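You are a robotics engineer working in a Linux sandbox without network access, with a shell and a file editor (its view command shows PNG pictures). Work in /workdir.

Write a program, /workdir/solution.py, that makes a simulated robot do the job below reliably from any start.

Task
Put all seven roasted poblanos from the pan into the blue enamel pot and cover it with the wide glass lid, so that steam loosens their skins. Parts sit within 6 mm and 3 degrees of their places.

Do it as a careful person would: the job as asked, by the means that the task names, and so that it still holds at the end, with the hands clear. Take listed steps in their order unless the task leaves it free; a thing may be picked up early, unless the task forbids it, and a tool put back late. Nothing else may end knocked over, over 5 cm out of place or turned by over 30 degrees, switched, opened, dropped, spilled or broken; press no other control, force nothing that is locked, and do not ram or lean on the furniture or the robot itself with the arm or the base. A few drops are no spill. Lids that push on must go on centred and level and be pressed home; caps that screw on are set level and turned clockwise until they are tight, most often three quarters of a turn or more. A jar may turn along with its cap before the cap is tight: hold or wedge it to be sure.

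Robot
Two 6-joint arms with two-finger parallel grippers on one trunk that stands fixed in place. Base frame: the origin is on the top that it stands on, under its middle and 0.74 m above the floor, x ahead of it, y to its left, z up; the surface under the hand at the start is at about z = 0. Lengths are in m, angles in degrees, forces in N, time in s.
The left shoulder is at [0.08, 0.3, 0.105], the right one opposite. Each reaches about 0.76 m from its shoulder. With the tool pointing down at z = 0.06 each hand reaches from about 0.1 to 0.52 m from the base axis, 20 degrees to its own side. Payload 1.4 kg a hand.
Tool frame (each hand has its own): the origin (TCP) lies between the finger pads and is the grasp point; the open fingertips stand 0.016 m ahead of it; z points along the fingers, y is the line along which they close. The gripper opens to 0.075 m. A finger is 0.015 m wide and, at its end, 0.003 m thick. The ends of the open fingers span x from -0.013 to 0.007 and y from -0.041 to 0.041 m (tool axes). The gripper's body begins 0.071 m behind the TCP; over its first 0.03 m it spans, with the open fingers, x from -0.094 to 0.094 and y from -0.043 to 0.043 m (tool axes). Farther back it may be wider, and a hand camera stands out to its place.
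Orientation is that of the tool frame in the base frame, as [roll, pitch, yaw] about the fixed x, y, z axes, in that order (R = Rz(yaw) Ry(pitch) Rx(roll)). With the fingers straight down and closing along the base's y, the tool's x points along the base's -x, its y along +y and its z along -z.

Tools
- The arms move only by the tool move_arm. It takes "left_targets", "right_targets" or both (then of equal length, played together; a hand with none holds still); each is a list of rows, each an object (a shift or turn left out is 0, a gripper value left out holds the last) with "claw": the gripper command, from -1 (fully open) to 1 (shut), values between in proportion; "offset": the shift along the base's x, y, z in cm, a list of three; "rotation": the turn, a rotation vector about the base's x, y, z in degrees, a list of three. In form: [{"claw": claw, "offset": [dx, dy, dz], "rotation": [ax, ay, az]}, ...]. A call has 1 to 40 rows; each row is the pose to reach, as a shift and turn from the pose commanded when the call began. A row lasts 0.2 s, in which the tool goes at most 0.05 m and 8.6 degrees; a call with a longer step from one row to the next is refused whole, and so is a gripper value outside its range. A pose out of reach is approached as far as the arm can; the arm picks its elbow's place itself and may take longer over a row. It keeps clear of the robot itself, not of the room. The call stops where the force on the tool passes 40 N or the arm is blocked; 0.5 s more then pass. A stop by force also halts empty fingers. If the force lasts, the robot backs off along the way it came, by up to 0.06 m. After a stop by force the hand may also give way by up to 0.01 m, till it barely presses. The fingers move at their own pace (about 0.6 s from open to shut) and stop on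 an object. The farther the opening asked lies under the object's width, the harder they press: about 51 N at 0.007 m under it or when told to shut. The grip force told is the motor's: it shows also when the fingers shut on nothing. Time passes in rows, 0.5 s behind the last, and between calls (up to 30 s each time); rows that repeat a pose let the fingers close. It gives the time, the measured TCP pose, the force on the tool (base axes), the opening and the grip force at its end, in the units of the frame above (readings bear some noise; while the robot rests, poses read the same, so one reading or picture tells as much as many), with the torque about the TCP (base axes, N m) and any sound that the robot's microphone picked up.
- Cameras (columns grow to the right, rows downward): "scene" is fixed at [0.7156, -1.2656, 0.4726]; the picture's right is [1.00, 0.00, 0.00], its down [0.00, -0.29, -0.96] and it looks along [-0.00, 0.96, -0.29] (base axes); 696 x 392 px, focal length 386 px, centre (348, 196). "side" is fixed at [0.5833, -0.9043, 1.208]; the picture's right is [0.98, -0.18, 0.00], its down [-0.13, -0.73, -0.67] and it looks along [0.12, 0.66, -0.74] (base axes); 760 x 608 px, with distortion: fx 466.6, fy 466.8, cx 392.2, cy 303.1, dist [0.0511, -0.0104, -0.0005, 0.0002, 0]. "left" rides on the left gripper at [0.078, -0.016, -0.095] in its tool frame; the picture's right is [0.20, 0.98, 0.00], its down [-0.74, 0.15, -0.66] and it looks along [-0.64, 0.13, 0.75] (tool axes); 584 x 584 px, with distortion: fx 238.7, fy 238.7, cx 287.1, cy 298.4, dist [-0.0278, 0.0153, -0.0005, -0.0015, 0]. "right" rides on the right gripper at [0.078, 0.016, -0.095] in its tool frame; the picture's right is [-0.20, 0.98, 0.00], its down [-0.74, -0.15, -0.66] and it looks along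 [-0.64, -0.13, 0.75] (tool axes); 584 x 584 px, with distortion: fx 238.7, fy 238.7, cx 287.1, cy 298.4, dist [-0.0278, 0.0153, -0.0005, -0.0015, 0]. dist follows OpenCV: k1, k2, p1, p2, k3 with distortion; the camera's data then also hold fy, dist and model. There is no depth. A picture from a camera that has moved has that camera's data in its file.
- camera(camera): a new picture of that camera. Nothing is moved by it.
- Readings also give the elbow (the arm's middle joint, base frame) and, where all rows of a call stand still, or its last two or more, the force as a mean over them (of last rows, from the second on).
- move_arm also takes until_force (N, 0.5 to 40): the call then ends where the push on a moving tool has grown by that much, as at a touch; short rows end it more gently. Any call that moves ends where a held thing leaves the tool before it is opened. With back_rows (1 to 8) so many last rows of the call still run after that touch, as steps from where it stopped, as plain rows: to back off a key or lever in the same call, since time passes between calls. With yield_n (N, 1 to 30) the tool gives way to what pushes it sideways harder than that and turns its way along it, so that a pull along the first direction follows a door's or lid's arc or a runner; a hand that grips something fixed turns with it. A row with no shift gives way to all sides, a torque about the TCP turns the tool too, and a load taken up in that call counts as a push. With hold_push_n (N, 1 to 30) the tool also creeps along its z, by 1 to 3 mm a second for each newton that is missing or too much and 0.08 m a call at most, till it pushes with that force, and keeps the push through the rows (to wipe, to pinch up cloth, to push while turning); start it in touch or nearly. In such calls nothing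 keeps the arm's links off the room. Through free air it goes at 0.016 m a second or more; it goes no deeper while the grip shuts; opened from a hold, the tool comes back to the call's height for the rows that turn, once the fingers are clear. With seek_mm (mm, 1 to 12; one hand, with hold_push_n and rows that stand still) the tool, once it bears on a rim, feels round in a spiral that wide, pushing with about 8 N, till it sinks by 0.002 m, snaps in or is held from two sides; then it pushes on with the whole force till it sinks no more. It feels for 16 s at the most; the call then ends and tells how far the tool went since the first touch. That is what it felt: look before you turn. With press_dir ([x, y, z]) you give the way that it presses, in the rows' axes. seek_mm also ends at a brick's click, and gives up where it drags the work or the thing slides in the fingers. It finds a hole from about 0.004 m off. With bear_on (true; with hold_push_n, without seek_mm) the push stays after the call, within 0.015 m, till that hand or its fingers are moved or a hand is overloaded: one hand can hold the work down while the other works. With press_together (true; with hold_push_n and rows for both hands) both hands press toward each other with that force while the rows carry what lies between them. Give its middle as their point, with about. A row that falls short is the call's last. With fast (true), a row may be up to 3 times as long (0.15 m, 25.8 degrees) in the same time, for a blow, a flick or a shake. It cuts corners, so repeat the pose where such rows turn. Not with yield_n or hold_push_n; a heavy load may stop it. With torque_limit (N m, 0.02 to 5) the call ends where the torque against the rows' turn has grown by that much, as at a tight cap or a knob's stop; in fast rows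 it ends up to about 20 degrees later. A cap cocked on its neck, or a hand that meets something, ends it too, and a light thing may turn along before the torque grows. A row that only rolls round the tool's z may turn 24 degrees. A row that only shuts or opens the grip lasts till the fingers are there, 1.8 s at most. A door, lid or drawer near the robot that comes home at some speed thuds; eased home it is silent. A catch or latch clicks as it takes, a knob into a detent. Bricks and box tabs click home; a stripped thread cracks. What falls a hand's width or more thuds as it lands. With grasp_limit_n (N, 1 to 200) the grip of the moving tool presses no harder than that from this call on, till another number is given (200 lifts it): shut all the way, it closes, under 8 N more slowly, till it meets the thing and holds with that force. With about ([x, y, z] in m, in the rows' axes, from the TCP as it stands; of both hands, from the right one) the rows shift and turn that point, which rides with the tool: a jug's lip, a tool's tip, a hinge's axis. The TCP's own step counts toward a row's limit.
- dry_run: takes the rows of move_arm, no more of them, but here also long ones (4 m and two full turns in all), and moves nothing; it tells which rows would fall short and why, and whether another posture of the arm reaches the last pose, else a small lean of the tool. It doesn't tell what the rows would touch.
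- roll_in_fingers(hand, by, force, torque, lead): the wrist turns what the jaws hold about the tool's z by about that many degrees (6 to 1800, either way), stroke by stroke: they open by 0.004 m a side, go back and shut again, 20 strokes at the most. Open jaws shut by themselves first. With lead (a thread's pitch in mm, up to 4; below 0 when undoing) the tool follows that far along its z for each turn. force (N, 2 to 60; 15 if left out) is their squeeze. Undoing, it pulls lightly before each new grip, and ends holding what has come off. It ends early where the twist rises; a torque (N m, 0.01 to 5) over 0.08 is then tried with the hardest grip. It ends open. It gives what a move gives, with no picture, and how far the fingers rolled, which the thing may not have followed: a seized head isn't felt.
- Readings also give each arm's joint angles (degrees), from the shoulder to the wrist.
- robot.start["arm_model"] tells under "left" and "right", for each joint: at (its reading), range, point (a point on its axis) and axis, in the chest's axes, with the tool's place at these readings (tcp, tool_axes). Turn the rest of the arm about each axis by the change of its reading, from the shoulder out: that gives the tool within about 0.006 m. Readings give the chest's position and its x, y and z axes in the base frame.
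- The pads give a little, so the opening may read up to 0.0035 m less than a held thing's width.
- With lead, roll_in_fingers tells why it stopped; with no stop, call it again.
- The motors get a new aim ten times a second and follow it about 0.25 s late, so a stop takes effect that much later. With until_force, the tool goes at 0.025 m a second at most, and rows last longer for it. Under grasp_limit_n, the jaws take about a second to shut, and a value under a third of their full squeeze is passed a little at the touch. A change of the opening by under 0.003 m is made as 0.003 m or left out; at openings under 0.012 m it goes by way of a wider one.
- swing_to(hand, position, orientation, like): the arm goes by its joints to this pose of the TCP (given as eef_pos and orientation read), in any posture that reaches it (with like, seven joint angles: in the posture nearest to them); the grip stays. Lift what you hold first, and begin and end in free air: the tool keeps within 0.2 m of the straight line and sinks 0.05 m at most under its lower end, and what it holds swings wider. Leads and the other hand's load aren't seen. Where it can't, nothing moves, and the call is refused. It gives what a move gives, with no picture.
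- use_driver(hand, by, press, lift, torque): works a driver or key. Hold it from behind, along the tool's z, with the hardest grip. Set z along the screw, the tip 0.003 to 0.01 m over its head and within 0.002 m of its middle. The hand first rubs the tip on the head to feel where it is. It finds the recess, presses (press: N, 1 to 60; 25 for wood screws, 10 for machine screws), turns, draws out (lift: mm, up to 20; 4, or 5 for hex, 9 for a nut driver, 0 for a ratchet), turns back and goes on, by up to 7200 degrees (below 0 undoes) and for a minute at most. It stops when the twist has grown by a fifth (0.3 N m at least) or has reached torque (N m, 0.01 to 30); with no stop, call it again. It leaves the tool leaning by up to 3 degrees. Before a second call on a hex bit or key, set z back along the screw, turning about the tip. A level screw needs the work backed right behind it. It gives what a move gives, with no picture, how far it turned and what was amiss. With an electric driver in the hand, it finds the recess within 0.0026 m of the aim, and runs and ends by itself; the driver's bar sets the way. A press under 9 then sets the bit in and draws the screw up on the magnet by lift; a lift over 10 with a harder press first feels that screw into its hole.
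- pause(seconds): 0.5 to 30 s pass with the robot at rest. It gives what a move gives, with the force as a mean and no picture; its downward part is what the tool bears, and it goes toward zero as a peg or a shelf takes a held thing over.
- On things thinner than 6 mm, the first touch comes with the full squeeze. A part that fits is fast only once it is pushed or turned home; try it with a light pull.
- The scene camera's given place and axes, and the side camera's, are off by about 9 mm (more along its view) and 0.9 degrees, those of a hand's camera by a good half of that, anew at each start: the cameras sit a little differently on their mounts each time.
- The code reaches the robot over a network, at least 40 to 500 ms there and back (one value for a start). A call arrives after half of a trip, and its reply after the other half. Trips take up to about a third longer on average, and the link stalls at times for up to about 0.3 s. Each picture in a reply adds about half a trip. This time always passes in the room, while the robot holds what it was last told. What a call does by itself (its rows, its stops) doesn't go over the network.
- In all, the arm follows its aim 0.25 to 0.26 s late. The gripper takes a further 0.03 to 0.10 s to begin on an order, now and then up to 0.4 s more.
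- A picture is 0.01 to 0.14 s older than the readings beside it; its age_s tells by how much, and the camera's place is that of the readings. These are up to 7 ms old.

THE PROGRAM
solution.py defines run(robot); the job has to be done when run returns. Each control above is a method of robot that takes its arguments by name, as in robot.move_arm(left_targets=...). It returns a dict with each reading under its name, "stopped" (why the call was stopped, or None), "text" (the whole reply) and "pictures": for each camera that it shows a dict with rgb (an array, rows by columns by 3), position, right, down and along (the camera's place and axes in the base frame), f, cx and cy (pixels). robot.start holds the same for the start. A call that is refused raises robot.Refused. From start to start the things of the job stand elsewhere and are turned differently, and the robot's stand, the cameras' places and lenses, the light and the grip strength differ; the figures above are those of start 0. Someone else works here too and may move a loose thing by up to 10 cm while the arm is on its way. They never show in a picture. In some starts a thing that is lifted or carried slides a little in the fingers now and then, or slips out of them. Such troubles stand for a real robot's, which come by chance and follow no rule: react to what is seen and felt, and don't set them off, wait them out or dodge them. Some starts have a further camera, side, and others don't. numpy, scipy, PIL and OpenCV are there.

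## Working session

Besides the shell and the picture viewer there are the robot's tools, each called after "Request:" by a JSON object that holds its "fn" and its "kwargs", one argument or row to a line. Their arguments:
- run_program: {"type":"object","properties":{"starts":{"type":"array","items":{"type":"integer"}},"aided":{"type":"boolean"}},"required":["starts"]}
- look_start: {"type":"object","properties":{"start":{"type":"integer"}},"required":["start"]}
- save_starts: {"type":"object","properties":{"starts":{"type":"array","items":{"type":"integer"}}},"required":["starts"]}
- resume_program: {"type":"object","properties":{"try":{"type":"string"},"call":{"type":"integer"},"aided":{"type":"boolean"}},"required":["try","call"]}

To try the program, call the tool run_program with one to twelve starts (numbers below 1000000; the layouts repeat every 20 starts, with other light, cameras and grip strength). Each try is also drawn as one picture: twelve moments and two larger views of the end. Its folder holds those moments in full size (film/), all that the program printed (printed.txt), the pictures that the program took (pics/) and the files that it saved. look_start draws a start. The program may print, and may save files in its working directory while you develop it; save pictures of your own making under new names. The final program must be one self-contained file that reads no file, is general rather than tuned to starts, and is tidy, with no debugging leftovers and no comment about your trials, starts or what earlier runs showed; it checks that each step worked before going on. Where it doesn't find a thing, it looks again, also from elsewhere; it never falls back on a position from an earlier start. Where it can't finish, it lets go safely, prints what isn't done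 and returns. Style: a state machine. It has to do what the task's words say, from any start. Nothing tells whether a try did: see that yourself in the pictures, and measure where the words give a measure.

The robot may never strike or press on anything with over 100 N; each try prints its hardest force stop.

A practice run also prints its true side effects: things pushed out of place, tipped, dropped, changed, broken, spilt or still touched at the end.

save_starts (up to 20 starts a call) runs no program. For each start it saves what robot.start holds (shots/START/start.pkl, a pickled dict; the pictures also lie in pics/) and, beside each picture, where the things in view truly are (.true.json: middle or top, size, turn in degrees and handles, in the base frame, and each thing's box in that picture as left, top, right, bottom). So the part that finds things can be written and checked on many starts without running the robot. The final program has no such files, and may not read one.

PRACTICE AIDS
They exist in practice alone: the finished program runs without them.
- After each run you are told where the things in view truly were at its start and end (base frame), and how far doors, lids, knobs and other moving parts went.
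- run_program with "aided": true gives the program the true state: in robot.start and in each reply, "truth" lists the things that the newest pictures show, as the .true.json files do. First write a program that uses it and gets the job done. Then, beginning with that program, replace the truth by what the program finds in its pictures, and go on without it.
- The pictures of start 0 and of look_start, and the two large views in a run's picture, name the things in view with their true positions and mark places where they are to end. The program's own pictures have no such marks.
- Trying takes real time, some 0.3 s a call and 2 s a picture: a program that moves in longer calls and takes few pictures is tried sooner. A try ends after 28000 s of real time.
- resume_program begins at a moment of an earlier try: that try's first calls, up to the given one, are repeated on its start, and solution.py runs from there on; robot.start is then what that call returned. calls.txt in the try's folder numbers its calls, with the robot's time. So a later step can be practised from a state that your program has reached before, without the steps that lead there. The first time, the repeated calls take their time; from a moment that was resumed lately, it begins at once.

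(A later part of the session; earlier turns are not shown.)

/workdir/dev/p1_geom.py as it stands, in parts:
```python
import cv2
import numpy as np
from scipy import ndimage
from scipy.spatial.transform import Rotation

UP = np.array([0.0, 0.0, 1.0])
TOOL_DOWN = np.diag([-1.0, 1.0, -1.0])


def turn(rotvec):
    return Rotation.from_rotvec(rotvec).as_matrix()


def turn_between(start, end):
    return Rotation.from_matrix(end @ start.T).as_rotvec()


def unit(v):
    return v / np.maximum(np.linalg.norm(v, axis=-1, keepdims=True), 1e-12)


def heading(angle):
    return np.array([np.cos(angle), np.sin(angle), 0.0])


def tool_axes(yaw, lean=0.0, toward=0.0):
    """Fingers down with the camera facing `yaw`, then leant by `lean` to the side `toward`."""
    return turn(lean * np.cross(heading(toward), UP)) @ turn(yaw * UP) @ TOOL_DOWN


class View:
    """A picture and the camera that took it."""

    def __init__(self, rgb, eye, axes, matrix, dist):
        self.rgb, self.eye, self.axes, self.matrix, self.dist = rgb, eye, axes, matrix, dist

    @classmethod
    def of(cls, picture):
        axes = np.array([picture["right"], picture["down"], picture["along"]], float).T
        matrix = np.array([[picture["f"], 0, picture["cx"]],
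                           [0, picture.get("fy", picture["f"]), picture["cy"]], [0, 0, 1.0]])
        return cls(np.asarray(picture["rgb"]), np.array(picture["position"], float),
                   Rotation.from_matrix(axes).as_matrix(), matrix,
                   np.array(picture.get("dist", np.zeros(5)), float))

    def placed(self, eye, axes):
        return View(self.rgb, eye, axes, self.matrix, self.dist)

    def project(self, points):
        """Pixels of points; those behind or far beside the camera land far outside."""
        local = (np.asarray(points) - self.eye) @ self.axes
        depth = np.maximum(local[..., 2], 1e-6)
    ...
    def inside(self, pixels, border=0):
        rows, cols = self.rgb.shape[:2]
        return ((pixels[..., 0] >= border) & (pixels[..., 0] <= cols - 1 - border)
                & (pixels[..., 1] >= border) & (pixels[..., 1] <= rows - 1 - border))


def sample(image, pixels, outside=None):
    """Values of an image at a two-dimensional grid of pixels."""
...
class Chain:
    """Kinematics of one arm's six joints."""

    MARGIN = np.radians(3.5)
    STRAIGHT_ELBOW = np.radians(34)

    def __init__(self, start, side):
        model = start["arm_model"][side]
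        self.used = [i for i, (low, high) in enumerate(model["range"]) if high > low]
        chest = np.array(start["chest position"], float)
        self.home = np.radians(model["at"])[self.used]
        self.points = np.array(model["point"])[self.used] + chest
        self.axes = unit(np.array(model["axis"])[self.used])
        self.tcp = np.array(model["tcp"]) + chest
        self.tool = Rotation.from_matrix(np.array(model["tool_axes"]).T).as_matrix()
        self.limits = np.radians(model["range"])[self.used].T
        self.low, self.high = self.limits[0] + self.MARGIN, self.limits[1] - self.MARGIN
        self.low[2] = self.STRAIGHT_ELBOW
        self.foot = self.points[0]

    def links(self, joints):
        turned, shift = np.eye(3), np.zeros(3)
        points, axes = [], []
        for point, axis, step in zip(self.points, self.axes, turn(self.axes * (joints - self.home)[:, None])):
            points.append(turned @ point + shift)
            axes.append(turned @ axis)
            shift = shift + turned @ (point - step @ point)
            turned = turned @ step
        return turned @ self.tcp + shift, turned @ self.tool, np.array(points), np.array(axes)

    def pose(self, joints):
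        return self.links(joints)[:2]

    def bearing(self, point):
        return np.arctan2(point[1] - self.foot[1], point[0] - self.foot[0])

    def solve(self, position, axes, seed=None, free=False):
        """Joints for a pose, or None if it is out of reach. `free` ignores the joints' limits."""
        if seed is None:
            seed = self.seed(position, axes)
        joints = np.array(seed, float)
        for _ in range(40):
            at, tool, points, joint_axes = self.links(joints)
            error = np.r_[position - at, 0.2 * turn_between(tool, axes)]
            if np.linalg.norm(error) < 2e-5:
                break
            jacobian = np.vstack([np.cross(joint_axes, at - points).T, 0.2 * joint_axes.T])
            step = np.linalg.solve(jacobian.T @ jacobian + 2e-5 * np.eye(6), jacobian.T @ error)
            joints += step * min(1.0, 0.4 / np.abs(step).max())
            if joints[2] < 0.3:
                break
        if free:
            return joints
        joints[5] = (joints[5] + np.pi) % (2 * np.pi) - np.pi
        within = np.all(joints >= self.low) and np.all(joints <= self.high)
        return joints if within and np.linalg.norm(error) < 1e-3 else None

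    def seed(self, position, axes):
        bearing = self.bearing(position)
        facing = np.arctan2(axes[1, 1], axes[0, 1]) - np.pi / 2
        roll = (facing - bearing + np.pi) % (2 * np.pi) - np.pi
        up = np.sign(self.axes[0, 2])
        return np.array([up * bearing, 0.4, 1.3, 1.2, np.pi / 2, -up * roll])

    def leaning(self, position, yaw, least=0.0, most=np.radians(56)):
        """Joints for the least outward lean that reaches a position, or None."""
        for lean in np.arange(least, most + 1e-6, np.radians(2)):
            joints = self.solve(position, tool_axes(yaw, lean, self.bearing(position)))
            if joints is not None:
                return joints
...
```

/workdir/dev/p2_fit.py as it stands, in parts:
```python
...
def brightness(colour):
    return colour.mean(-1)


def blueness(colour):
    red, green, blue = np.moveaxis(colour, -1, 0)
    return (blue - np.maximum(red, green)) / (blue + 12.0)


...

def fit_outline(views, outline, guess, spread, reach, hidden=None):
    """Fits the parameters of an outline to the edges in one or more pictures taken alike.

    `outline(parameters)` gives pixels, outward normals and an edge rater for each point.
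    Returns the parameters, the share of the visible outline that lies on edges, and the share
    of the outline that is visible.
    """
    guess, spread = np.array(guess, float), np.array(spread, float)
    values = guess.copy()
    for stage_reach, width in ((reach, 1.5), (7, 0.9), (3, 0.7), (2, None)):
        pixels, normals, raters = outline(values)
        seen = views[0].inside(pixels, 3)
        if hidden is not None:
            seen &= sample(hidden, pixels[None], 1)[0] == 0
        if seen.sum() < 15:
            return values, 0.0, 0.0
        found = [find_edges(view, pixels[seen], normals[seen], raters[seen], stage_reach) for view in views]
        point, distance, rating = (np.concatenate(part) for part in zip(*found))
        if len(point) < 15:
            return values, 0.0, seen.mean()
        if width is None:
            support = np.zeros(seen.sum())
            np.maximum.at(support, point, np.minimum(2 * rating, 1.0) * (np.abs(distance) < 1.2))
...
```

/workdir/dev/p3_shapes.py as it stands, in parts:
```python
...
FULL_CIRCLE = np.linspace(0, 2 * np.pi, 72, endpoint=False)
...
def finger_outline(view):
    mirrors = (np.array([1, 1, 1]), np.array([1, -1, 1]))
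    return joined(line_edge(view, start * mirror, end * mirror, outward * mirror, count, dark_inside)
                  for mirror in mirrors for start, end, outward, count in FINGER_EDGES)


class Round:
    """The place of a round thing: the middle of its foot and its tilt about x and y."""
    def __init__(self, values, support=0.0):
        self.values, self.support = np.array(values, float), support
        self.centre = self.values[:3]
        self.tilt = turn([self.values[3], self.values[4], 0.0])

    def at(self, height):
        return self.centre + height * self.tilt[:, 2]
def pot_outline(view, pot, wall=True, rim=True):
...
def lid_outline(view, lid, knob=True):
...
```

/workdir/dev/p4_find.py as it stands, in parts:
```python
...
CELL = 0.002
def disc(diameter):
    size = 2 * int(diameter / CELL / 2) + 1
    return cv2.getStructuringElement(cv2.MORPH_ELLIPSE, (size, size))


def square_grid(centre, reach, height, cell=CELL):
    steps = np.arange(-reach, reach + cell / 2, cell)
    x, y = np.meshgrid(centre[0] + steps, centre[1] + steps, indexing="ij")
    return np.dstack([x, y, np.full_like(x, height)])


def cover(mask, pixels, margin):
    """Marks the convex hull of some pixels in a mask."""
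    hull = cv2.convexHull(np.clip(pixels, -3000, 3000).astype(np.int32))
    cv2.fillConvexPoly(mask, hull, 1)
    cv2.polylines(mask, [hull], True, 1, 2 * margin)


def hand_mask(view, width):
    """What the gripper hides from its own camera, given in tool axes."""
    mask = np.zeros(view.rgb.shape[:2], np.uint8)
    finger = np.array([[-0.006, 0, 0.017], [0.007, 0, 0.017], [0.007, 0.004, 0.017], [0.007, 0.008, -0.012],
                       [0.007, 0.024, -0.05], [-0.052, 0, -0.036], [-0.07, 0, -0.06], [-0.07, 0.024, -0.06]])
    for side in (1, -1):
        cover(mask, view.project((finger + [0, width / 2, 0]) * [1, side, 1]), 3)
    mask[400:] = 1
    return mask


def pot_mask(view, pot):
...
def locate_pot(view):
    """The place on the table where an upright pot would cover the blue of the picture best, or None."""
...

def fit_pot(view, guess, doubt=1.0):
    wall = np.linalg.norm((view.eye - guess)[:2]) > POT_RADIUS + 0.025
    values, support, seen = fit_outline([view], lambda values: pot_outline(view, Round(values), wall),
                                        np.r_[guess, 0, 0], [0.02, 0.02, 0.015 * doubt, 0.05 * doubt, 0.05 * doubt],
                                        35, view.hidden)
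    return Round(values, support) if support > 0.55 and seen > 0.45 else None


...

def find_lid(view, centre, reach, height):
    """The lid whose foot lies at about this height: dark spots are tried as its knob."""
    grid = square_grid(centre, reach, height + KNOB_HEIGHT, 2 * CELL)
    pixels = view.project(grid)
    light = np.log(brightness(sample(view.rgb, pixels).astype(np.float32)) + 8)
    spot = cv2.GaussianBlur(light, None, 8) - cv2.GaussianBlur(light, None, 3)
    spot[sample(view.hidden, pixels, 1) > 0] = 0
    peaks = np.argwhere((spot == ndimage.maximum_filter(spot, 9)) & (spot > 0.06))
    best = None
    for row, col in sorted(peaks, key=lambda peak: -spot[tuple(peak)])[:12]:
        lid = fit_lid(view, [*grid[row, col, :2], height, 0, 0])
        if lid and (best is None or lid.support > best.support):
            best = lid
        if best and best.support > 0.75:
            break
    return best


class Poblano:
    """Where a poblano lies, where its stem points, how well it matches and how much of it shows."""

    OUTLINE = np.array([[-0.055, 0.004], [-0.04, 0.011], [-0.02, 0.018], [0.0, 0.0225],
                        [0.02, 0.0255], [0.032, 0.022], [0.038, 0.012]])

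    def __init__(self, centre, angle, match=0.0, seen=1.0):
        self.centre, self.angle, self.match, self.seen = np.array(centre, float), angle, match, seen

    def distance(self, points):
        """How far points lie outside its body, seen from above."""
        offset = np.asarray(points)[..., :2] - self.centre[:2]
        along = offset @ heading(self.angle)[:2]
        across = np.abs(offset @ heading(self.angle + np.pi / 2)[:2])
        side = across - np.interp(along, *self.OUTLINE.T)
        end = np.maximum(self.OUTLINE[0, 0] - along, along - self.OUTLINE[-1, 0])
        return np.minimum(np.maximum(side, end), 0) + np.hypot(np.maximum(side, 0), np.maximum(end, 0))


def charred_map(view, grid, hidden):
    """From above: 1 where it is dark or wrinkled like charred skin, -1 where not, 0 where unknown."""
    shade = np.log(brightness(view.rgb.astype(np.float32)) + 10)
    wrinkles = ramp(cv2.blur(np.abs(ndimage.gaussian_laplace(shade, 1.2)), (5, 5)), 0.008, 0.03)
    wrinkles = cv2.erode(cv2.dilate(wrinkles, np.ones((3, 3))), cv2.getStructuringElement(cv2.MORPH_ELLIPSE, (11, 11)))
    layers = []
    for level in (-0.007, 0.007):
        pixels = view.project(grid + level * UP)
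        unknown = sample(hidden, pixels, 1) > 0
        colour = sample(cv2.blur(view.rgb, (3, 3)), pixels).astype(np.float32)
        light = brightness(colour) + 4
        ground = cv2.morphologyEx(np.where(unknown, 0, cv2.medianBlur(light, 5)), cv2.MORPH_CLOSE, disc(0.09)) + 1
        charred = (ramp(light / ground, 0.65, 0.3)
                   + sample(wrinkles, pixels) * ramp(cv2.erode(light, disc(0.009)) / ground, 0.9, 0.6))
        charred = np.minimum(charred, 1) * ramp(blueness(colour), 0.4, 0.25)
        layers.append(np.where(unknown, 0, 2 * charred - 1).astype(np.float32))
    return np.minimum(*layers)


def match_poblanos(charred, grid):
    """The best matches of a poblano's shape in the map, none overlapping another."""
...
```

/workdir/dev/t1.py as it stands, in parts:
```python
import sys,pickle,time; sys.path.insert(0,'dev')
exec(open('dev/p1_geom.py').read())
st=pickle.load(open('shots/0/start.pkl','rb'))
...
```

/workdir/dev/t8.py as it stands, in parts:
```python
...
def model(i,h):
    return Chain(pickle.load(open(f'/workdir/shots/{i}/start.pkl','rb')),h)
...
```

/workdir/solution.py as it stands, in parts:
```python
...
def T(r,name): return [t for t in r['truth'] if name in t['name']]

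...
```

```bash
cd /workdir; python - <<'E'
s=open('dev/p1_geom.py').read()
s=s.replace('''import cv2
import numpy as np
from scipy import ndimage
from scipy.spatial.transform import Rotation

UP = np.array([0.0, 0.0, 1.0])
TOOL_DOWN = np.diag([-1.0, 1.0, -1.0])


''','''

# ---------------------------------------------------------------- geometry

''')
s=s.replace('''def tool_axes(yaw, lean=0.0, toward=0.0):
    """Fingers down with the camera facing `yaw`, then leant by `lean` to the side `toward`."""
    return turn(lean * np.cross(heading(toward), UP)) @ turn(yaw * UP) @ TOOL_DOWN
''','''def wrapped(angle, period=2 * np.pi):
    return (angle + period / 2) % period - period / 2


def apart(a, b):
    """Distance as seen from above."""
    return np.linalg.norm(np.asarray(a)[..., :2] - np.asarray(b)[..., :2], axis=-1)


def at_height(point, height):
    return np.array([point[0], point[1], height])


def circle(centre, radius, height, count=12):
    return at_height(centre, height) + radius * np.array([heading(2 * np.pi * i / count) for i in range(count)])


def fingers_down(yaw):
    """Tool axes with the fingers straight down and the camera facing `yaw`."""
    return turn(yaw * UP) @ np.diag([-1.0, 1.0, -1.0])


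def leant(axes, lean, toward):
    """Tool axes tipped so that the fingers point more to the side `toward`."""
    return turn(lean * np.cross(heading(toward), UP)) @ axes


def facing(axes):
    return np.arctan2(axes[1, 1], axes[0, 1]) - np.pi / 2
''')
s=s.replace('''    def __init__(self, rgb, eye, axes, matrix, dist):
        self.rgb, self.eye, self.axes, self.matrix, self.dist = rgb, eye, axes, matrix, dist
''','''    def __init__(self, rgb, eye, axes, matrix, dist, hidden=None):
        self.rgb, self.eye, self.axes, self.matrix, self.dist = rgb, eye, axes, matrix, dist
        self.hidden = np.zeros(rgb.shape[:2], np.uint8) if hidden is None else hidden
''').replace('''    def placed(self, eye, axes):
        return View(self.rgb, eye, axes, self.matrix, self.dist)
''','''    def placed(self, eye, axes):
        return View(self.rgb, eye, axes, self.matrix, self.dist, self.hidden)

    def without(self, mask):
        return View(self.rgb, self.eye, self.axes, self.matrix, self.dist, self.hidden | mask)
''')
s=s.replace('''    """Kinematics of one arm's six joints."""''','''    """Kinematics of one arm's six joints.

    `skew` (about the three wrist axes) and `rise` say how the tool truly lies against its readings.
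    """''')
s=s.replace('''        self.limits = np.radians(model["range"])[self.used].T
        self.low, self.high = self.limits[0] + self.MARGIN, self.limits[1] - self.MARGIN
''','''        limits = np.radians(model["range"])[self.used].T
        self.low, self.high = limits[0] + self.MARGIN, limits[1] - self.MARGIN
''').replace('''        self.foot = self.points[0]
''','''        self.skew, self.rise = np.zeros(3), 0.0
''').replace('''        return turned @ self.tcp + shift, turned @ self.tool, np.array(points), np.array(axes)
''','''        return (turned @ self.tcp + shift + self.rise * UP, turn(self.skew @ axes[3:]) @ turned @ self.tool,
                np.array(points), np.array(axes))
''').replace("np.arctan2(point[1] - self.foot[1], point[0] - self.foot[0])","np.arctan2(point[1] - self.points[0, 1], point[0] - self.points[0, 0])")
s=s.replace("joints[5] = (joints[5] + np.pi) % (2 * np.pi) - np.pi","joints[5] = wrapped(joints[5])")
s=s[:s.index('    def seed(')]+'''    def seed(self, position, axes):
        bearing, up = self.bearing(position), np.sign(self.axes[0, 2])
        return np.array([up * bearing, 0.4, 1.3, 1.2, np.pi / 2, -up * wrapped(facing(axes) - bearing)])

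    def leaning(self, position, axes):
        """Joints that reach a position with the least outward lean from the given axes, or None."""
        for lean in np.radians(np.arange(0, 56, 2.5)):
            joints = self.solve(position, leant(axes, lean, self.bearing(position)))
            if joints is not None:
                return joints
        return None
'''
open('dev/p1_geom.py','w').write(s)
s=open('dev/p2_fit.py').read()
s=s.replace("def fit_outline(views, outline, guess, spread, reach, hidden=None):","def fit_outline(views, outline, guess, spread, reach):").replace('''        seen = views[0].inside(pixels, 3)
        if hidden is not None:
            seen &= sample(hidden, pixels[None], 1)[0] == 0
''','''        seen = views[0].inside(pixels, 3) & (sample(views[0].hidden, pixels[None], 1)[0] == 0)
''')
open('dev/p2_fit.py','w').write(s)
s=open('dev/p4_find.py').read()
a=s.index('def fit_pot'); b=s.index('class Poblano')
s=s[:a]+'''def fit_pot(view, guess):
    wall = apart(view.eye, guess) > POT_RADIUS + 0.025
    values, support, seen = fit_outline([view], lambda values: pot_outline(view, Round(values), wall),
                                        [*guess, 0, 0], [0.02, 0.02, 0.015, 0.05, 0.05], 35)
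    pot = Round(values, support)
    return pot if support > 0.6 and seen > 0.4 and pot.slant < 0.17 and abs(values[2]) < 0.045 else None


def find_pot(view, guess=None):
    pot = None if guess is None else fit_pot(view, guess)
    if pot is None:
        guess = locate_pot(view)
        pot = None if guess is None else fit_pot(view, guess)
    return pot


def refit_pot_wall(view, pot):
    """The pot again, by its foot and wall alone, where the lid hides its rim."""
    def moved(shift):
        return Round(np.r_[pot.centre + pot.tilt[:, :2] @ shift, pot.values[3:]])

    shift, support, seen = fit_outline([view], lambda shift: pot_outline(view, moved(shift), rim=False),
                                       [0, 0], [0.015, 0.015], 25)
    return moved(shift) if support > 0.65 and seen > 0.4 else None


def handle_direction(view, pot):
    """The direction of the pot's handles, or None if neither shows."""
    bars = np.array([[pot.at(0.095) + pot.tilt @ (0.172 * heading(angle) + along * heading(angle + np.pi / 2))
                      for along in np.linspace(-0.025, 0.025, 9)] for angle in FULL_CIRCLE])
    pixels = view.project(bars)
    blue = cv2.dilate((blueness(view.rgb.astype(np.float32)) > 0.3).astype(np.float32), np.ones((5, 5)))
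    votes = (sample(blue, pixels, 0) * (sample(cv2.dilate(pot_mask(view, pot), np.ones((7, 7))), pixels, 1) == 0))
    total = votes.sum(1) @ np.exp(2j * FULL_CIRCLE)
    return np.angle(total) / 2 if abs(total) > 8 else None


def fit_lid(view, guess, knob=True):
    values, support, seen = fit_outline([view], lambda values: lid_outline(view, Round(values), knob),
                                        guess, [0.02, 0.02, 0.02, 0.06, 0.06], 35)
    lid = Round(values, support)
    return lid if support > 0.55 and seen > 0.4 and np.linalg.norm(lid.centre - view.eye) < 0.62 else None


def find_lid(view, centre, reach, height):
    """The lid whose foot lies at about this height: dark spots are tried as its knob."""
    grid = square_grid(centre, reach, height + KNOB_HEIGHT, 2 * CELL)
    pixels = view.project(grid)
    light = np.log(brightness(sample(view.rgb, pixels).astype(np.float32)) + 8)
    spot = cv2.GaussianBlur(light, None, 8) - cv2.GaussianBlur(light, None, 3)
    spot[(sample(view.hidden, pixels, 1) > 0) | (np.linalg.norm(grid - view.eye, axis=2) > 0.6)] = 0
    peaks = np.argwhere((spot == ndimage.maximum_filter(spot, 9)) & (spot > 0.06))
    best = None
    for row, col in sorted(peaks, key=lambda peak: -spot[tuple(peak)])[:12]:
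        lid = fit_lid(view, [*grid[row, col, :2], height, 0, 0])
        if lid and (best is None or lid.support > best.support):
            best = lid
        if best and best.support > 0.85:
            break
    return best


'''+s[b:]
s=s.replace("def charred_map(view, grid, hidden):","def charred_map(view, grid):").replace("sample(hidden, pixels, 1) > 0\n        colour","sample(view.hidden, pixels, 1) > 0\n        colour")
s+='''

def find_poblanos(view, centre, reach):
    grid = square_grid(centre, reach, POBLANO_MIDDLE)
    return match_poblanos(charred_map(view, grid), grid)


def pot_contents(view, pot):
    """A map of the pot's floor about its middle: 1 where something lies, -1 where it is bare, 0 where unseen."""
    grid = square_grid([0, 0], POT_RADIUS, POBLANO_MIDDLE)
    pixels = view.project(pot.centre + grid @ pot.tilt.T)
    colour = sample(cv2.blur(view.rgb, (3, 3)), pixels).astype(np.float32)
    filled = ((blueness(colour) < 0.25) & (brightness(colour) < 110)).astype(np.uint8)
    filled = cv2.morphologyEx(cv2.morphologyEx(filled, cv2.MORPH_CLOSE, disc(0.009)), cv2.MORPH_OPEN, disc(0.015))
    eye = (view.eye - pot.centre) @ pot.tilt
    through_mouth = grid + (eye - grid) * (POT_HEIGHT - POBLANO_MIDDLE) / (eye[2] - POBLANO_MIDDLE)
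    seen = (sample(view.hidden, pixels, 1) == 0) & (apart(through_mouth, [0, 0]) < POT_RADIUS - 0.008)
    return np.where(apart(grid, [0, 0]) < POT_RADIUS, seen * (2.0 * filled - 1), -1).astype(np.float32)
'''
s=s.replace('''def hand_mask(view, width):
    """What the gripper hides from its own camera, given in tool axes."""''','''def hand_mask(view, width, laden):
    """What the gripper, and a poblano if it is `laden`, hide from its own camera (given in tool axes)."""''').replace('''    mask[400:] = 1
''','''    if laden:
        cover(mask, view.project(np.r_[circle([0, 0], 1, 0) * [0.062, 0.03, 0], circle([0, 0], 1, 0.018) * [0.05, 0.02, 1]]), 6)
    mask[400:] = 1
''')
open('dev/p4_find.py','w').write(s)
s=open('dev/p3_shapes.py').read()
s=s.replace('''values[4], 0.0])
''','''values[4], 0.0])
        self.slant = np.hypot(*self.values[3:])
''')
open('dev/p3_shapes.py','w').write(s)
E
cat > dev/p0_const.py <<'E'
"""Puts seven poblanos from the pan into the blue pot and covers it with the glass lid.

The right hand carries the poblanos. The left hand sets the lid on while the right hand's camera
watches. Everything is found with the hand cameras. Lengths are in metres, angles in radians.
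"""
import cv2
import numpy as np
from scipy import ndimage
from scipy.optimize import least_squares
from scipy.spatial.transform import Rotation

POBLANOS = 7
PAN_FLOOR, POBLANO_MIDDLE, POBLANO_TOP = 0.004, 0.02, 0.037
POT_RADIUS, POT_HEIGHT, HANDLE_REACH = 0.142, 0.110, 0.178
LID_RADIUS, BAND_HEIGHT, SEAT_HEIGHT = 0.145, 0.0118, 0.102
KNOB_RADIUS, KNOB_HEIGHT = 0.0195, 0.052
OPEN_WIDTH, FINGERTIP = 0.075, 0.016
GENTLE_GRIP, FIRM_GRIP = 5, 200
TRAVEL_HEIGHT = 0.185
UP = np.array([0.0, 0.0, 1.0])
E
cat > dev/p5_arm.py <<'E'


# ---------------------------------------------------------------- one arm

class OutOfReach(Exception):
    pass


def gripper_hull(width):
    """Points on the outside of the gripper and its camera, in tool axes."""
    half = width / 2
    edges = [((0.007, half + 0.004, FINGERTIP), (0.007, half + 0.008, -0.012)),
             ((0.007, half + 0.008, -0.012), (0.007, half + 0.026, -0.06)),
             ((-0.008, half + 0.004, FINGERTIP), (-0.075, half + 0.022, -0.06)),
             ((-0.094, 0.045, -0.071), (0.094, 0.045, -0.071)),
             ((-0.094, 0.045, -0.071), (-0.094, 0.045, -0.16)),
             ((0.094, 0.045, -0.071), (0.11, 0.045, -0.12)),
             ((-0.094, 0.0, -0.071), (0.094, 0.0, -0.071))]
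    side = np.concatenate([np.linspace(start, end, 7) for start, end in edges])
    return np.r_[side, side * [1, -1, 1]]


class Arm:
    """Moves by joint angles, allows for the joints' friction and sag, and looks through its camera."""

    def __init__(self, robot, side):
        self.robot, self.side = robot, side
        self.told, self.chain = Chain(robot.start, side), Chain(robot.start, side)
        self.doubt = np.diag([0.05, 0.05, 0.05, 0.008]) ** 2
        self.friction = np.radians([0.3, 0.8, 0.75, 0.7, 1.0, 0.85])
        self.sag, self.way = np.zeros(6), np.zeros(6)
        self.read(robot.start)
        self.aim = self.joints
        self.first_view = View.of(robot.start["pictures"][side])
        tcp, axes = self.told.pose(self.joints)
        self.told_mount = self.mount = axes.T @ (self.first_view.eye - tcp), axes.T @ self.first_view.axes

    @property
    def tcp(self):
        return self.chain.pose(self.joints)[0]

    @property
    def axes(self):
        return self.chain.pose(self.joints)[1]

    def read(self, reply):
        axes = Rotation.from_euler("xyz", reply[self.side + "_orientation"], degrees=True).as_matrix()
        angles = np.radians(reply[self.side + "_joint angles"])[self.told.used]
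        self.joints = self.told.solve(np.array(reply[self.side + "_eef_pos"]), axes, angles, free=True)
        self.width = reply[self.side + "_gripper_width"]

    def reach(self, position, axes):
        joints = self.chain.leaning(position, axes)
        if joints is None:
            raise OutOfReach(f"the {self.side} hand cannot reach {np.round(position, 2)}")
        return joints

    def play(self, aims, claw=None, **options):
        """One row for each set of joint angles. Tells whether the call ran to its end."""
        start, start_axes = self.told.pose(self.aim)
        rows = [{"offset": (100 * (position - start)).tolist(),
                 "rotation": np.degrees(turn_between(start_axes, axes)).tolist()}
                for position, axes in map(self.told.pose, aims)]
        if claw is not None:
            rows[0]["claw"] = float(claw)
        reply = self.robot.move_arm(**{self.side + "_targets": rows}, **options)
        self.read(reply)
        self.aim = self.joints if reply["stopped"] else aims[-1]
        return not reply["stopped"]

    def eased(self, aims, pace):
        """Rows along a path of joint angles that speed up, go `pace` metres a row and slow down."""
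        path = np.concatenate([np.linspace(start, end, 12) for start, end in zip(aims, aims[1:])])
        poses = [self.told.pose(joints) for joints in path]
        length = np.cumsum([0] + [max(np.linalg.norm(b[0] - a[0]), 0.32 * np.linalg.norm(turn_between(a[1], b[1])), 1e-9)
                                  for a, b in zip(poses, poses[1:])])
        rows = np.arange(1, int(np.ceil(length[-1] / pace)) + 3)
        progress = np.cumsum(np.minimum(np.minimum(rows, rows[::-1]), 3))
        return np.array([np.interp(length[-1] * progress / progress[-1], length, joint) for joint in path.T]).T

    def move(self, *goals, pace=0.04, touching=False, **options):
        """Goes through the given joint angles. Tells whether it got there without a stop."""
        aims = [self.aim]
        for start, goal in zip((self.joints, *goals), goals):
            moving = np.abs(goal - start) > 0.002
            self.way = np.where(moving, np.sign(goal - start), self.way)
            aims.append(goal + self.sag + self.friction * self.way)
        rows = self.eased(aims, pace)
        for first in range(0, len(rows), 39):
            part = rows[first:first + 39]
            if not self.play([*part, part[-1]], **options):
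                return False
        if not touching:
            missing = np.clip(goals[-1] - self.joints, -0.04, 0.04) * moving
            self.sag = np.clip(self.sag + 0.5 * missing, -0.035, 0.035)
            self.friction = np.clip(self.friction + 0.2 * missing * self.way, 0.002, 0.025)
        return True

    def settle(self, goal, within, **options):
        """Goes to the joint angles and corrects until the TCP is this near."""
        for _ in range(4):
            if not self.move(goal, **options):
                return False
            if np.linalg.norm(self.chain.pose(goal)[0] - self.tcp) < within:
                break
        return True

    def relax(self):
        """Takes the push off whatever the tool touches."""
        self.way = np.zeros(6)
        self.play(self.eased([self.aim, self.joints + self.sag], 0.01))

    def set_fingers(self, width, force=FIRM_GRIP, rows=3):
        self.play([self.aim] * rows, 1 - 2 * min(width, OPEN_WIDTH) / OPEN_WIDTH, grasp_limit_n=force)

    def grip(self, force):
        """Shuts the fingers and waits until they have come to rest."""
        self.set_fingers(0.0, force)
        for _ in range(5):
            before = self.width
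            self.set_fingers(0.0, force)
            if abs(self.width - before) < 0.0008:
                break

    def look(self, laden=False):
        view = View.of(self.robot.camera(camera=self.side)["pictures"][self.side])
        axes = view.axes @ self.told_mount[1].T
        self.joints = self.told.solve(view.eye - axes @ self.told_mount[0], axes, self.joints, free=True)
        return self.framed(view.without(hand_mask(view.placed(*self.mount), self.width, laden)))

    def framed(self, view):
        tcp, axes = self.chain.pose(self.joints)
        return view.placed(tcp + axes @ self.mount[0], axes @ self.mount[1])

    def calibrate(self):
        """Finds where the camera truly sits from the outline of the open fingers."""
        def mount(values):
            return self.told_mount[0] + values[:3], turn(values[3:]) @ self.told_mount[1]

        views = [self.first_view, self.look()]
        values, support, _ = fit_outline(views, lambda values: finger_outline(views[0].placed(*mount(values))),
                                         np.zeros(6), [0.006] * 3 + [0.008] * 3, 30)
        if support > 0.5:
            self.mount = mount(values)

    def level_by(self, thing):
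        """Corrects the arm's model by a thing that stands level on the table. Gives its corrected place."""
        tcp, _, _, axes = self.chain.links(self.joints)
        effect = np.zeros((5, 4))
        effect[:3, :3], effect[3:, :3], effect[2, 3] = np.cross(axes[3:], thing.centre - tcp).T, axes[3:].T[:2], 1
        gain = self.doubt @ effect[2:].T @ np.linalg.inv(effect[2:] @ self.doubt @ effect[2:].T
                                                         + np.diag([0.005, 0.014, 0.014]) ** 2)
        change = -gain @ thing.values[2:]
        self.doubt += np.diag([0.003, 0.003, 0.003, 0.001]) ** 2 - gain @ effect[2:] @ self.doubt
        self.chain.skew, self.chain.rise = self.chain.skew + change[:3], self.chain.rise + change[3]
        return Round(thing.values + effect @ change, thing.support)

    def viewpoint(self, points, eye, floor):
        """Joints that show the points clear of the fingers, from near `eye`, with the hand above `floor`."""
        hull = gripper_hull(OPEN_WIDTH)

        def misfit(joints):
            tcp, axes = self.chain.pose(joints)
            camera = tcp + axes @ self.mount[0]
            x, y, z = ((points - camera) @ axes @ self.mount[1]).T
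            across, up = np.arctan2(x, z), np.arctan2(-y, z)
            beyond = np.r_[np.abs(across) - np.radians(46), up - np.radians(48), np.radians(10) - up]
            return np.r_[np.maximum(beyond, 0) / 0.03, (camera - eye) / 0.04,
                         max(0, floor - tcp[2] - (hull @ axes[2]).min()) / 0.003, 0.5 * (joints[5] - self.joints[5])]

        low, high = self.chain.low, self.chain.high
        swing = self.chain.seed(points.mean(0), np.eye(3))[0]
        fits = [least_squares(misfit, np.clip([swing, -0.1, 1.3, 1.4, np.pi / 2, roll], low + 0.01, high - 0.01),
                              bounds=(low, high), max_nfev=40, ftol=1e-4) for roll in (-1.5, 0, 1.5)]
        return min(fits, key=lambda fit: fit.cost).x

    def ascent(self, height):
        """Joint angles on the way straight up to a height."""
        tcp, axes = self.chain.pose(self.joints)
        steps = int(np.ceil((height - tcp[2]) / 0.045))
        way = [self.chain.leaning(at_height(tcp, z), axes) for z in np.linspace(tcp[2], height, max(steps, 0) + 1)[1:]]
        return [joints for joints in way if joints is not None]

    def travel(self, *goals, **options):
        """Goes to the goals, rising first if the hand is low."""
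        return self.move(*self.ascent(TRAVEL_HEIGHT - 0.015), *goals, **options)
E
cat > dev/p6_job.py <<'E'


# ---------------------------------------------------------------- planning round the pot

class Pot:
    """What is known of the pot: its place, its handles' direction and what lies in it."""

    def __init__(self, centre):
        self.centre, self.handles, self.contents = at_height(centre, 0), None, None

    def clearance(self, points, inside=False):
        """The least distance of points from the pot's wall and handles; `inside` allows its hollow."""
        offset = points - self.centre
        radius = apart(offset, [0, 0])
        beside = np.abs(radius - POT_RADIUS) if inside else radius - POT_RADIUS
        at_handle = True if self.handles is None else np.abs(offset @ heading(self.handles + np.pi / 2)) < 0.06
        beside = np.where(at_handle & (radius > POT_RADIUS), radius - HANDLE_REACH, beside)
        above = offset[..., 2] - POT_HEIGHT
        return np.where(above > 0, np.hypot(np.maximum(beside, 0), above), beside).min(-1)


def plan_grasp(arm, poblano, others, pot):
    """Tool axes for taking a poblano across its width, clear of the pot and the others; or None."""
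    hull = gripper_hull(OPEN_WIDTH)
    options = []
    for yaw in (poblano.angle, poblano.angle + np.pi):
        for along in np.radians([0, -12, 12, -24, 24, -34, 34]):
            for across in np.radians([0, -10, 10, -20, 20]):
                axes = leant(leant(fingers_down(yaw), along, yaw), across, yaw + np.pi / 2)
                points = poblano.centre + hull @ axes.T
                room = pot.clearance(points)
                low = points[points[:, 2] < POBLANO_TOP + 0.005]
                crowding = sum(max(0, 0.003 - other.distance(low).min()) for other in others)
                if room > 0.006:
                    options.append((abs(along) + 3 * abs(across) + 40 * max(0, 0.022 - room) + 30 * crowding, axes))
    best = (np.inf, None)
    for cost, axes in sorted(options, key=lambda option: option[0]):
        if cost >= best[0]:
            break
        joints = arm.chain.solve(poblano.centre, axes)
        if joints is not None:
            cost += 0.02 * abs(joints[5]) + 0.01 * abs(joints[5] - arm.joints[5]) + 2 * max(0, abs(joints[5]) - 1.85)
            best = min(best, (cost, axes), key=lambda option: option[0])
    return best[1]


def plan_release(arm, pot, held):
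    """Joint angles down into the pot, to a free spot if there is one and as low as is safe."""
    grid = square_grid([0, 0], POT_RADIUS, 0)
    patch = square_grid([0, 0], 0.068, 0)
    filled = np.maximum(pot.contents, 0)
    radius = apart(grid, [0, 0])
    wall = (radius > POT_RADIUS - 0.014).astype(np.float32)
    spots = []
    for roll in np.radians(np.arange(-100, 101, 20)):
        yaw = arm.chain.bearing(pot.centre) + roll
        fingers = (np.abs(patch @ heading(yaw)) < 0.018) & (np.abs(patch @ heading(yaw + np.pi / 2)) < 0.04)
        footprint = ((Poblano([0, 0, 0], yaw + held).distance(patch) < 0.004) | fingers).astype(np.float32)
        overlap = cv2.filter2D(filled, -1, footprint / footprint.sum(), borderType=cv2.BORDER_CONSTANT)
        cost = 30 * overlap - 20 * radius + 0.1 * abs(roll + arm.chain.bearing(pot.centre) - facing(arm.axes))
        cost[(cv2.filter2D(wall, -1, footprint, borderType=cv2.BORDER_REPLICATE) > 0.5)] = np.inf
        for _ in range(4):
            at = np.unravel_index(np.argmin(cost), cost.shape)
            spots.append((cost[at], pot.centre + grid[at], yaw, overlap[at]))
            cost[apart(grid, grid[at]) < 0.025] = np.inf
    hull = gripper_hull(arm.width + 0.016)
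    best = (np.inf, None)
    for cost, place, yaw, overlap in sorted(spots, key=lambda spot: spot[0]):
        if cost >= best[0]:
            break
        lowest = 0.028 if overlap < 0.02 else 0.06
        way = []
        for height in [TRAVEL_HEIGHT, 0.14, 0.1, 0.075, 0.06, 0.048, 0.038, 0.028]:
            joints = arm.chain.leaning(at_height(place, height), fingers_down(yaw)) if height >= lowest else None
            if joints is None:
                break
            tcp, axes = arm.chain.pose(joints)
            points = np.r_[tcp + hull @ axes.T, [tcp + 0.055 * axes[:, 0], tcp - 0.055 * axes[:, 0]]]
            if pot.clearance(points, inside=True) < 0.014 or points[:, 2].min() < PAN_FLOOR + 0.004:
                break
            way.append(joints)
            best = min(best, (cost + 50 * (height - 0.028), list(way)), key=lambda option: option[0])
    return best[1]


# ---------------------------------------------------------------- the job

class Job:
    """A state machine: each state does one step, checks it and names the next state."""

    RIGHT_AREAS = [(0.39, -0.28), (0.34, -0.12), (0.26, -0.3), (0.48, -0.2), (0.36, -0.42), (0.22, -0.1), (0.46, 0.0)]
    POT_AREAS = [(0.33, 0.05), (0.33, -0.1), (0.3, 0.2), (0.45, 0.0), (0.22, 0.0)]
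    LID_AREAS = [(0.4, 0.41), (0.35, 0.28), (0.3, 0.5), (0.45, 0.2), (0.3, 0.1)]
    MOST_VISITS = {"find_pot": 12, "survey": 30, "approach": 30, "find_lid": 10, "take_lid": 8, "seat_lid": 8}

    def __init__(self, robot):
        self.robot = robot
        self.left, self.right = Arm(robot, "left"), Arm(robot, "right")
        self.pot = self.lid = self.pot_seen = None
        self.waiting, self.target, self.grasp_axes = [], None, None
        self.delivered, self.covered = 0, False
        self.lost_at = None
        self.visits = {}

    def run(self):
        state = "raise_hands"
        while state:
            self.visits[state] = self.visits.get(state, 0) + 1
            if self.visits[state] > self.MOST_VISITS.get(state, 40):
                return self.give_up(f"too many tries to {state.replace('_', ' ')}")
            try:
                state = getattr(self, state)()
            except (OutOfReach, self.robot.Refused) as error:
                return self.give_up(error)

    # ------------------------------------------------------------ getting ready

    def raise_hands(self):
        for arm in (self.left, self.right):
            arm.move(*arm.ascent(0.23), pace=0.03, claw=-1)
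        self.left.move(self.lid_viewpoint(self.LID_AREAS[0]))
        self.left.calibrate()
        self.right.move(self.pot_viewpoint(self.POT_AREAS[0]))
        self.right.calibrate()
        return "find_pot"

    def pot_viewpoint(self, place):
        eye = at_height(place, 0.34) - 0.16 * heading(self.right.chain.bearing(place))
        return self.right.viewpoint(circle(place, 0.18, POT_HEIGHT), eye, 0.18)

    def find_pot(self):
        for place in ([self.pot.centre] if self.pot else []) + self.POT_AREAS:
            self.right.travel(self.pot_viewpoint(place))
            if self.note_pot(self.right.look()):
                if self.holds_poblano():
                    return "carry"
                return "survey"
        return self.give_up("the pot was not found")

    def note_pot(self, view, empty_handed=True):
        seen = find_pot(view, self.pot.centre if self.pot else None)
        if seen is None:
            return False
        self.pot = self.pot or Pot(seen.centre)
        handles = handle_direction(view, seen)
        if handles is not None:
            self.pot.handles = handles
        if empty_handed:
            self.pot.contents = pot_contents(view, seen)
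        self.pot.centre = at_height(self.right.level_by(seen).centre, 0)
        return True

    # ------------------------------------------------------------ the poblanos

    def holds_poblano(self):
        return 0.02 < self.right.width < 0.066

    def poblanos_in(self, view, centre, reach):
        view = view.without(pot_mask(view, Round([*self.pot.centre, 0, 0])))
        return [poblano for poblano in find_poblanos(view, centre, reach)
                if apart(poblano.centre, self.pot.centre) > POT_RADIUS]

    def survey(self):
        areas = ([self.lost_at] if self.lost_at is not None else []) + self.RIGHT_AREAS
        self.lost_at = None
        for place in areas:
            self.right.travel(self.right.viewpoint(circle(place, 0.17, POBLANO_MIDDLE), at_height(place, 0.34), 0.21))
            self.waiting = [poblano for poblano in self.poblanos_in(self.right.look(), place, 0.24)
                            if poblano.match > 0.6]
            if self.waiting:
                return "approach"
            if self.delivered >= POBLANOS:
                break
        return "find_lid"

    def approach(self):
        """Comes down over the next poblano in two stages, looking again at each."""
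        arm = self.right
        if not self.waiting:
            return "survey"
        target = max(self.waiting, key=lambda poblano: poblano.match)
        self.waiting.remove(target)
        others, distance, arriving = self.waiting, 0.085, True
        for _ in range(7):
            axes = plan_grasp(arm, target, others, self.pot)
            if axes is None:
                return "approach"
            hover = arm.reach(target.centre - distance * axes[:, 2], axes)
            if arriving or abs(hover[5] - arm.joints[5]) > 0.6:
                arm.travel(arm.reach(at_height(target.centre - distance * axes[:, 2], TRAVEL_HEIGHT - 0.015), axes), hover)
            else:
                arm.move(hover, pace=0.02)
            arriving = False
            others = self.poblanos_in(arm.look(), target.centre, 0.16)
            good = [poblano for poblano in others if poblano.match > 0.66]
            if not good:
                return "survey"
            seen = min(good, key=lambda poblano: apart(poblano.centre, target.centre))
            others.remove(seen)
            self.waiting = [poblano for poblano in self.waiting if apart(poblano.centre, seen.centre) > 0.035]
            shift, twist = apart(seen.centre, target.centre), abs(wrapped(seen.angle - target.angle, np.pi))
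            target = seen
            if distance < 0.05 and shift < 0.009 and twist < 0.2:
                self.target, self.grasp_axes = target, plan_grasp(arm, target, others, self.pot)
                return "approach" if self.grasp_axes is None else "grasp"
            distance = 0.047 if shift < 0.03 and twist < 0.4 else 0.085
        return "survey"

    def grasp(self):
        """Puts the fingertips lightly on the pan on both sides of the poblano and shuts them gently."""
        arm, centre, axes = self.right, self.target.centre, self.grasp_axes
        if arm.chain.solve(centre, axes) is None or abs(wrapped(facing(axes) - facing(arm.axes))) > 0.5:
            self.waiting.append(self.target)
            return "approach"
        floor = PAN_FLOOR - (gripper_hull(OPEN_WIDTH) @ axes[2]).min()
        arm.settle(arm.reach(at_height(centre, floor + 0.01), axes), 0.004, pace=0.012)
        for depth in (0.006, 0.012, 0.018):
            arm.move(arm.reach(at_height(centre, floor - depth), axes), pace=0.008, touching=True)
            if arm.tcp[2] > floor - depth + 0.004:
                break
        arm.relax()
        arm.grip(GENTLE_GRIP)
        if self.holds_poblano():
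            return "carry"
        return "recover"

    def over_pot(self, yaw):
        bearing = self.right.chain.bearing(self.pot.centre)
        roll = np.clip(wrapped(yaw - bearing), -1.6, 1.6)
        return self.right.reach(at_height(self.pot.centre - 0.045 * heading(bearing), TRAVEL_HEIGHT),
                                fingers_down(bearing + roll))

    def carry(self):
        arm = self.right
        for _ in range(3):
            expected = self.pot.centre
            arrived = arm.move(*arm.ascent(TRAVEL_HEIGHT), self.over_pot(facing(arm.axes)), pace=0.028)
            if not arrived or not self.holds_poblano():
                return "recover"
            if not self.note_pot(arm.look(laden=True), empty_handed=False):
                return "find_pot"
            if apart(expected, self.pot.centre) < 0.04:
                break
        return "release"

    def release(self):
        arm = self.right
        held = wrapped(self.target.angle - facing(self.grasp_axes))
        way = plan_release(arm, self.pot, held)
        if way is None:
            return self.give_up("no place in the pot is within reach")
        if not arm.move(*way, pace=0.025) or not self.holds_poblano():
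            return "recover"
        arm.set_fingers(arm.width + 0.016, GENTLE_GRIP, rows=4)
        arm.move(*way[-2::-1], pace=0.03)
        self.delivered += 1
        return "inspect_pot"

    def inspect_pot(self):
        arm = self.right
        arm.travel(self.over_pot(facing(arm.axes)), claw=-1, grasp_limit_n=FIRM_GRIP)
        return "approach" if self.note_pot(arm.look()) else "find_pot"

    def recover(self):
        """After a missed grip or a slip: opens, rises and looks where the poblano has gone."""
        arm = self.right
        arm.set_fingers(OPEN_WIDTH)
        self.lost_at = arm.tcp
        self.waiting = []
        return "inspect_pot"

    # ------------------------------------------------------------ the lid

    def lid_viewpoint(self, place):
        eye = at_height(place, 0.3) - 0.22 * heading(self.left.chain.bearing(place))
        return self.left.viewpoint(circle(place, 0.2, 0.02), eye, 0.16)

    def watch_pot(self):
        """Brings the right camera to where it sees the pot's foot, its rim and the space above."""
        for _ in range(3):
            centre = self.pot.centre
            points = np.r_[circle(centre, LID_RADIUS, 0.15), circle(centre, POT_RADIUS, 0)]
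            self.right.travel(self.right.viewpoint(points, at_height(centre, 0.33) - 0.32 * heading(1.4), 0.22))
            self.pot_seen = find_pot(self.right.look(), centre)
            if self.pot_seen is None:
                return False
            self.pot.centre = at_height(self.pot_seen.centre, 0)
            if apart(centre, self.pot.centre) < 0.04:
                break
        return True

    def find_lid(self):
        if self.pot_seen is None and not self.watch_pot():
            return "find_pot"
        for place in ([self.lid.centre] if self.lid else []) + self.LID_AREAS:
            self.left.travel(self.lid_viewpoint(place))
            lid = find_lid(self.left.look(), place, 0.3, 0.0)
            if lid:
                self.lid = self.left.level_by(lid) if lid.slant < 0.14 else lid
                return "take_lid"
        return self.give_up("the lid was not found")

    def lid_grip_axes(self):
        """Tool axes, for a level lid, with just the lean that lets the hand lift it and carry it over the pot."""
        chain, height = self.left.chain, POT_HEIGHT + KNOB_HEIGHT + 0.045
        places = [at_height(self.lid.centre, height), at_height(self.pot.centre, height)]
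        lean = max(np.arccos(-chain.pose(self.left.reach(place, fingers_down(chain.bearing(place))))[1][2, 2])
                   for place in places)
        bearing = chain.bearing(self.lid.centre)
        return leant(fingers_down(bearing), max(lean + 0.06, 0.3), bearing)

    def take_lid(self):
        arm = self.left
        upright = self.lid_grip_axes()
        distance = 0.1
        for _ in range(9):
            axes, knob = self.lid.tilt @ upright, self.lid.at(KNOB_HEIGHT + 0.002)
            arm.move(arm.reach(knob - distance * axes[:, 2], axes), pace=0.04 if distance > 0.05 else 0.012)
            lid = fit_lid(arm.look(), self.lid.values)
            if lid is None:
                return "find_lid"
            shift, self.lid = np.linalg.norm(lid.at(KNOB_HEIGHT + 0.002) - knob), lid
            if distance == 0 and np.linalg.norm(lid.at(KNOB_HEIGHT + 0.002) - arm.tcp) < 0.004:
                break
            if shift < 0.015:
                distance = 0.04 if distance > 0.05 else 0
        arm.grip(FIRM_GRIP)
        if not self.holds_lid():
            arm.set_fingers(OPEN_WIDTH)
            return "find_lid"
        self.lid_in_hand = arm.axes.T @ (self.lid.at(KNOB_HEIGHT) - arm.tcp), arm.axes.T @ self.lid.tilt
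        return "carry_lid"

    def holds_lid(self):
        return 0.02 < self.left.width < 0.046

    def held_lid(self):
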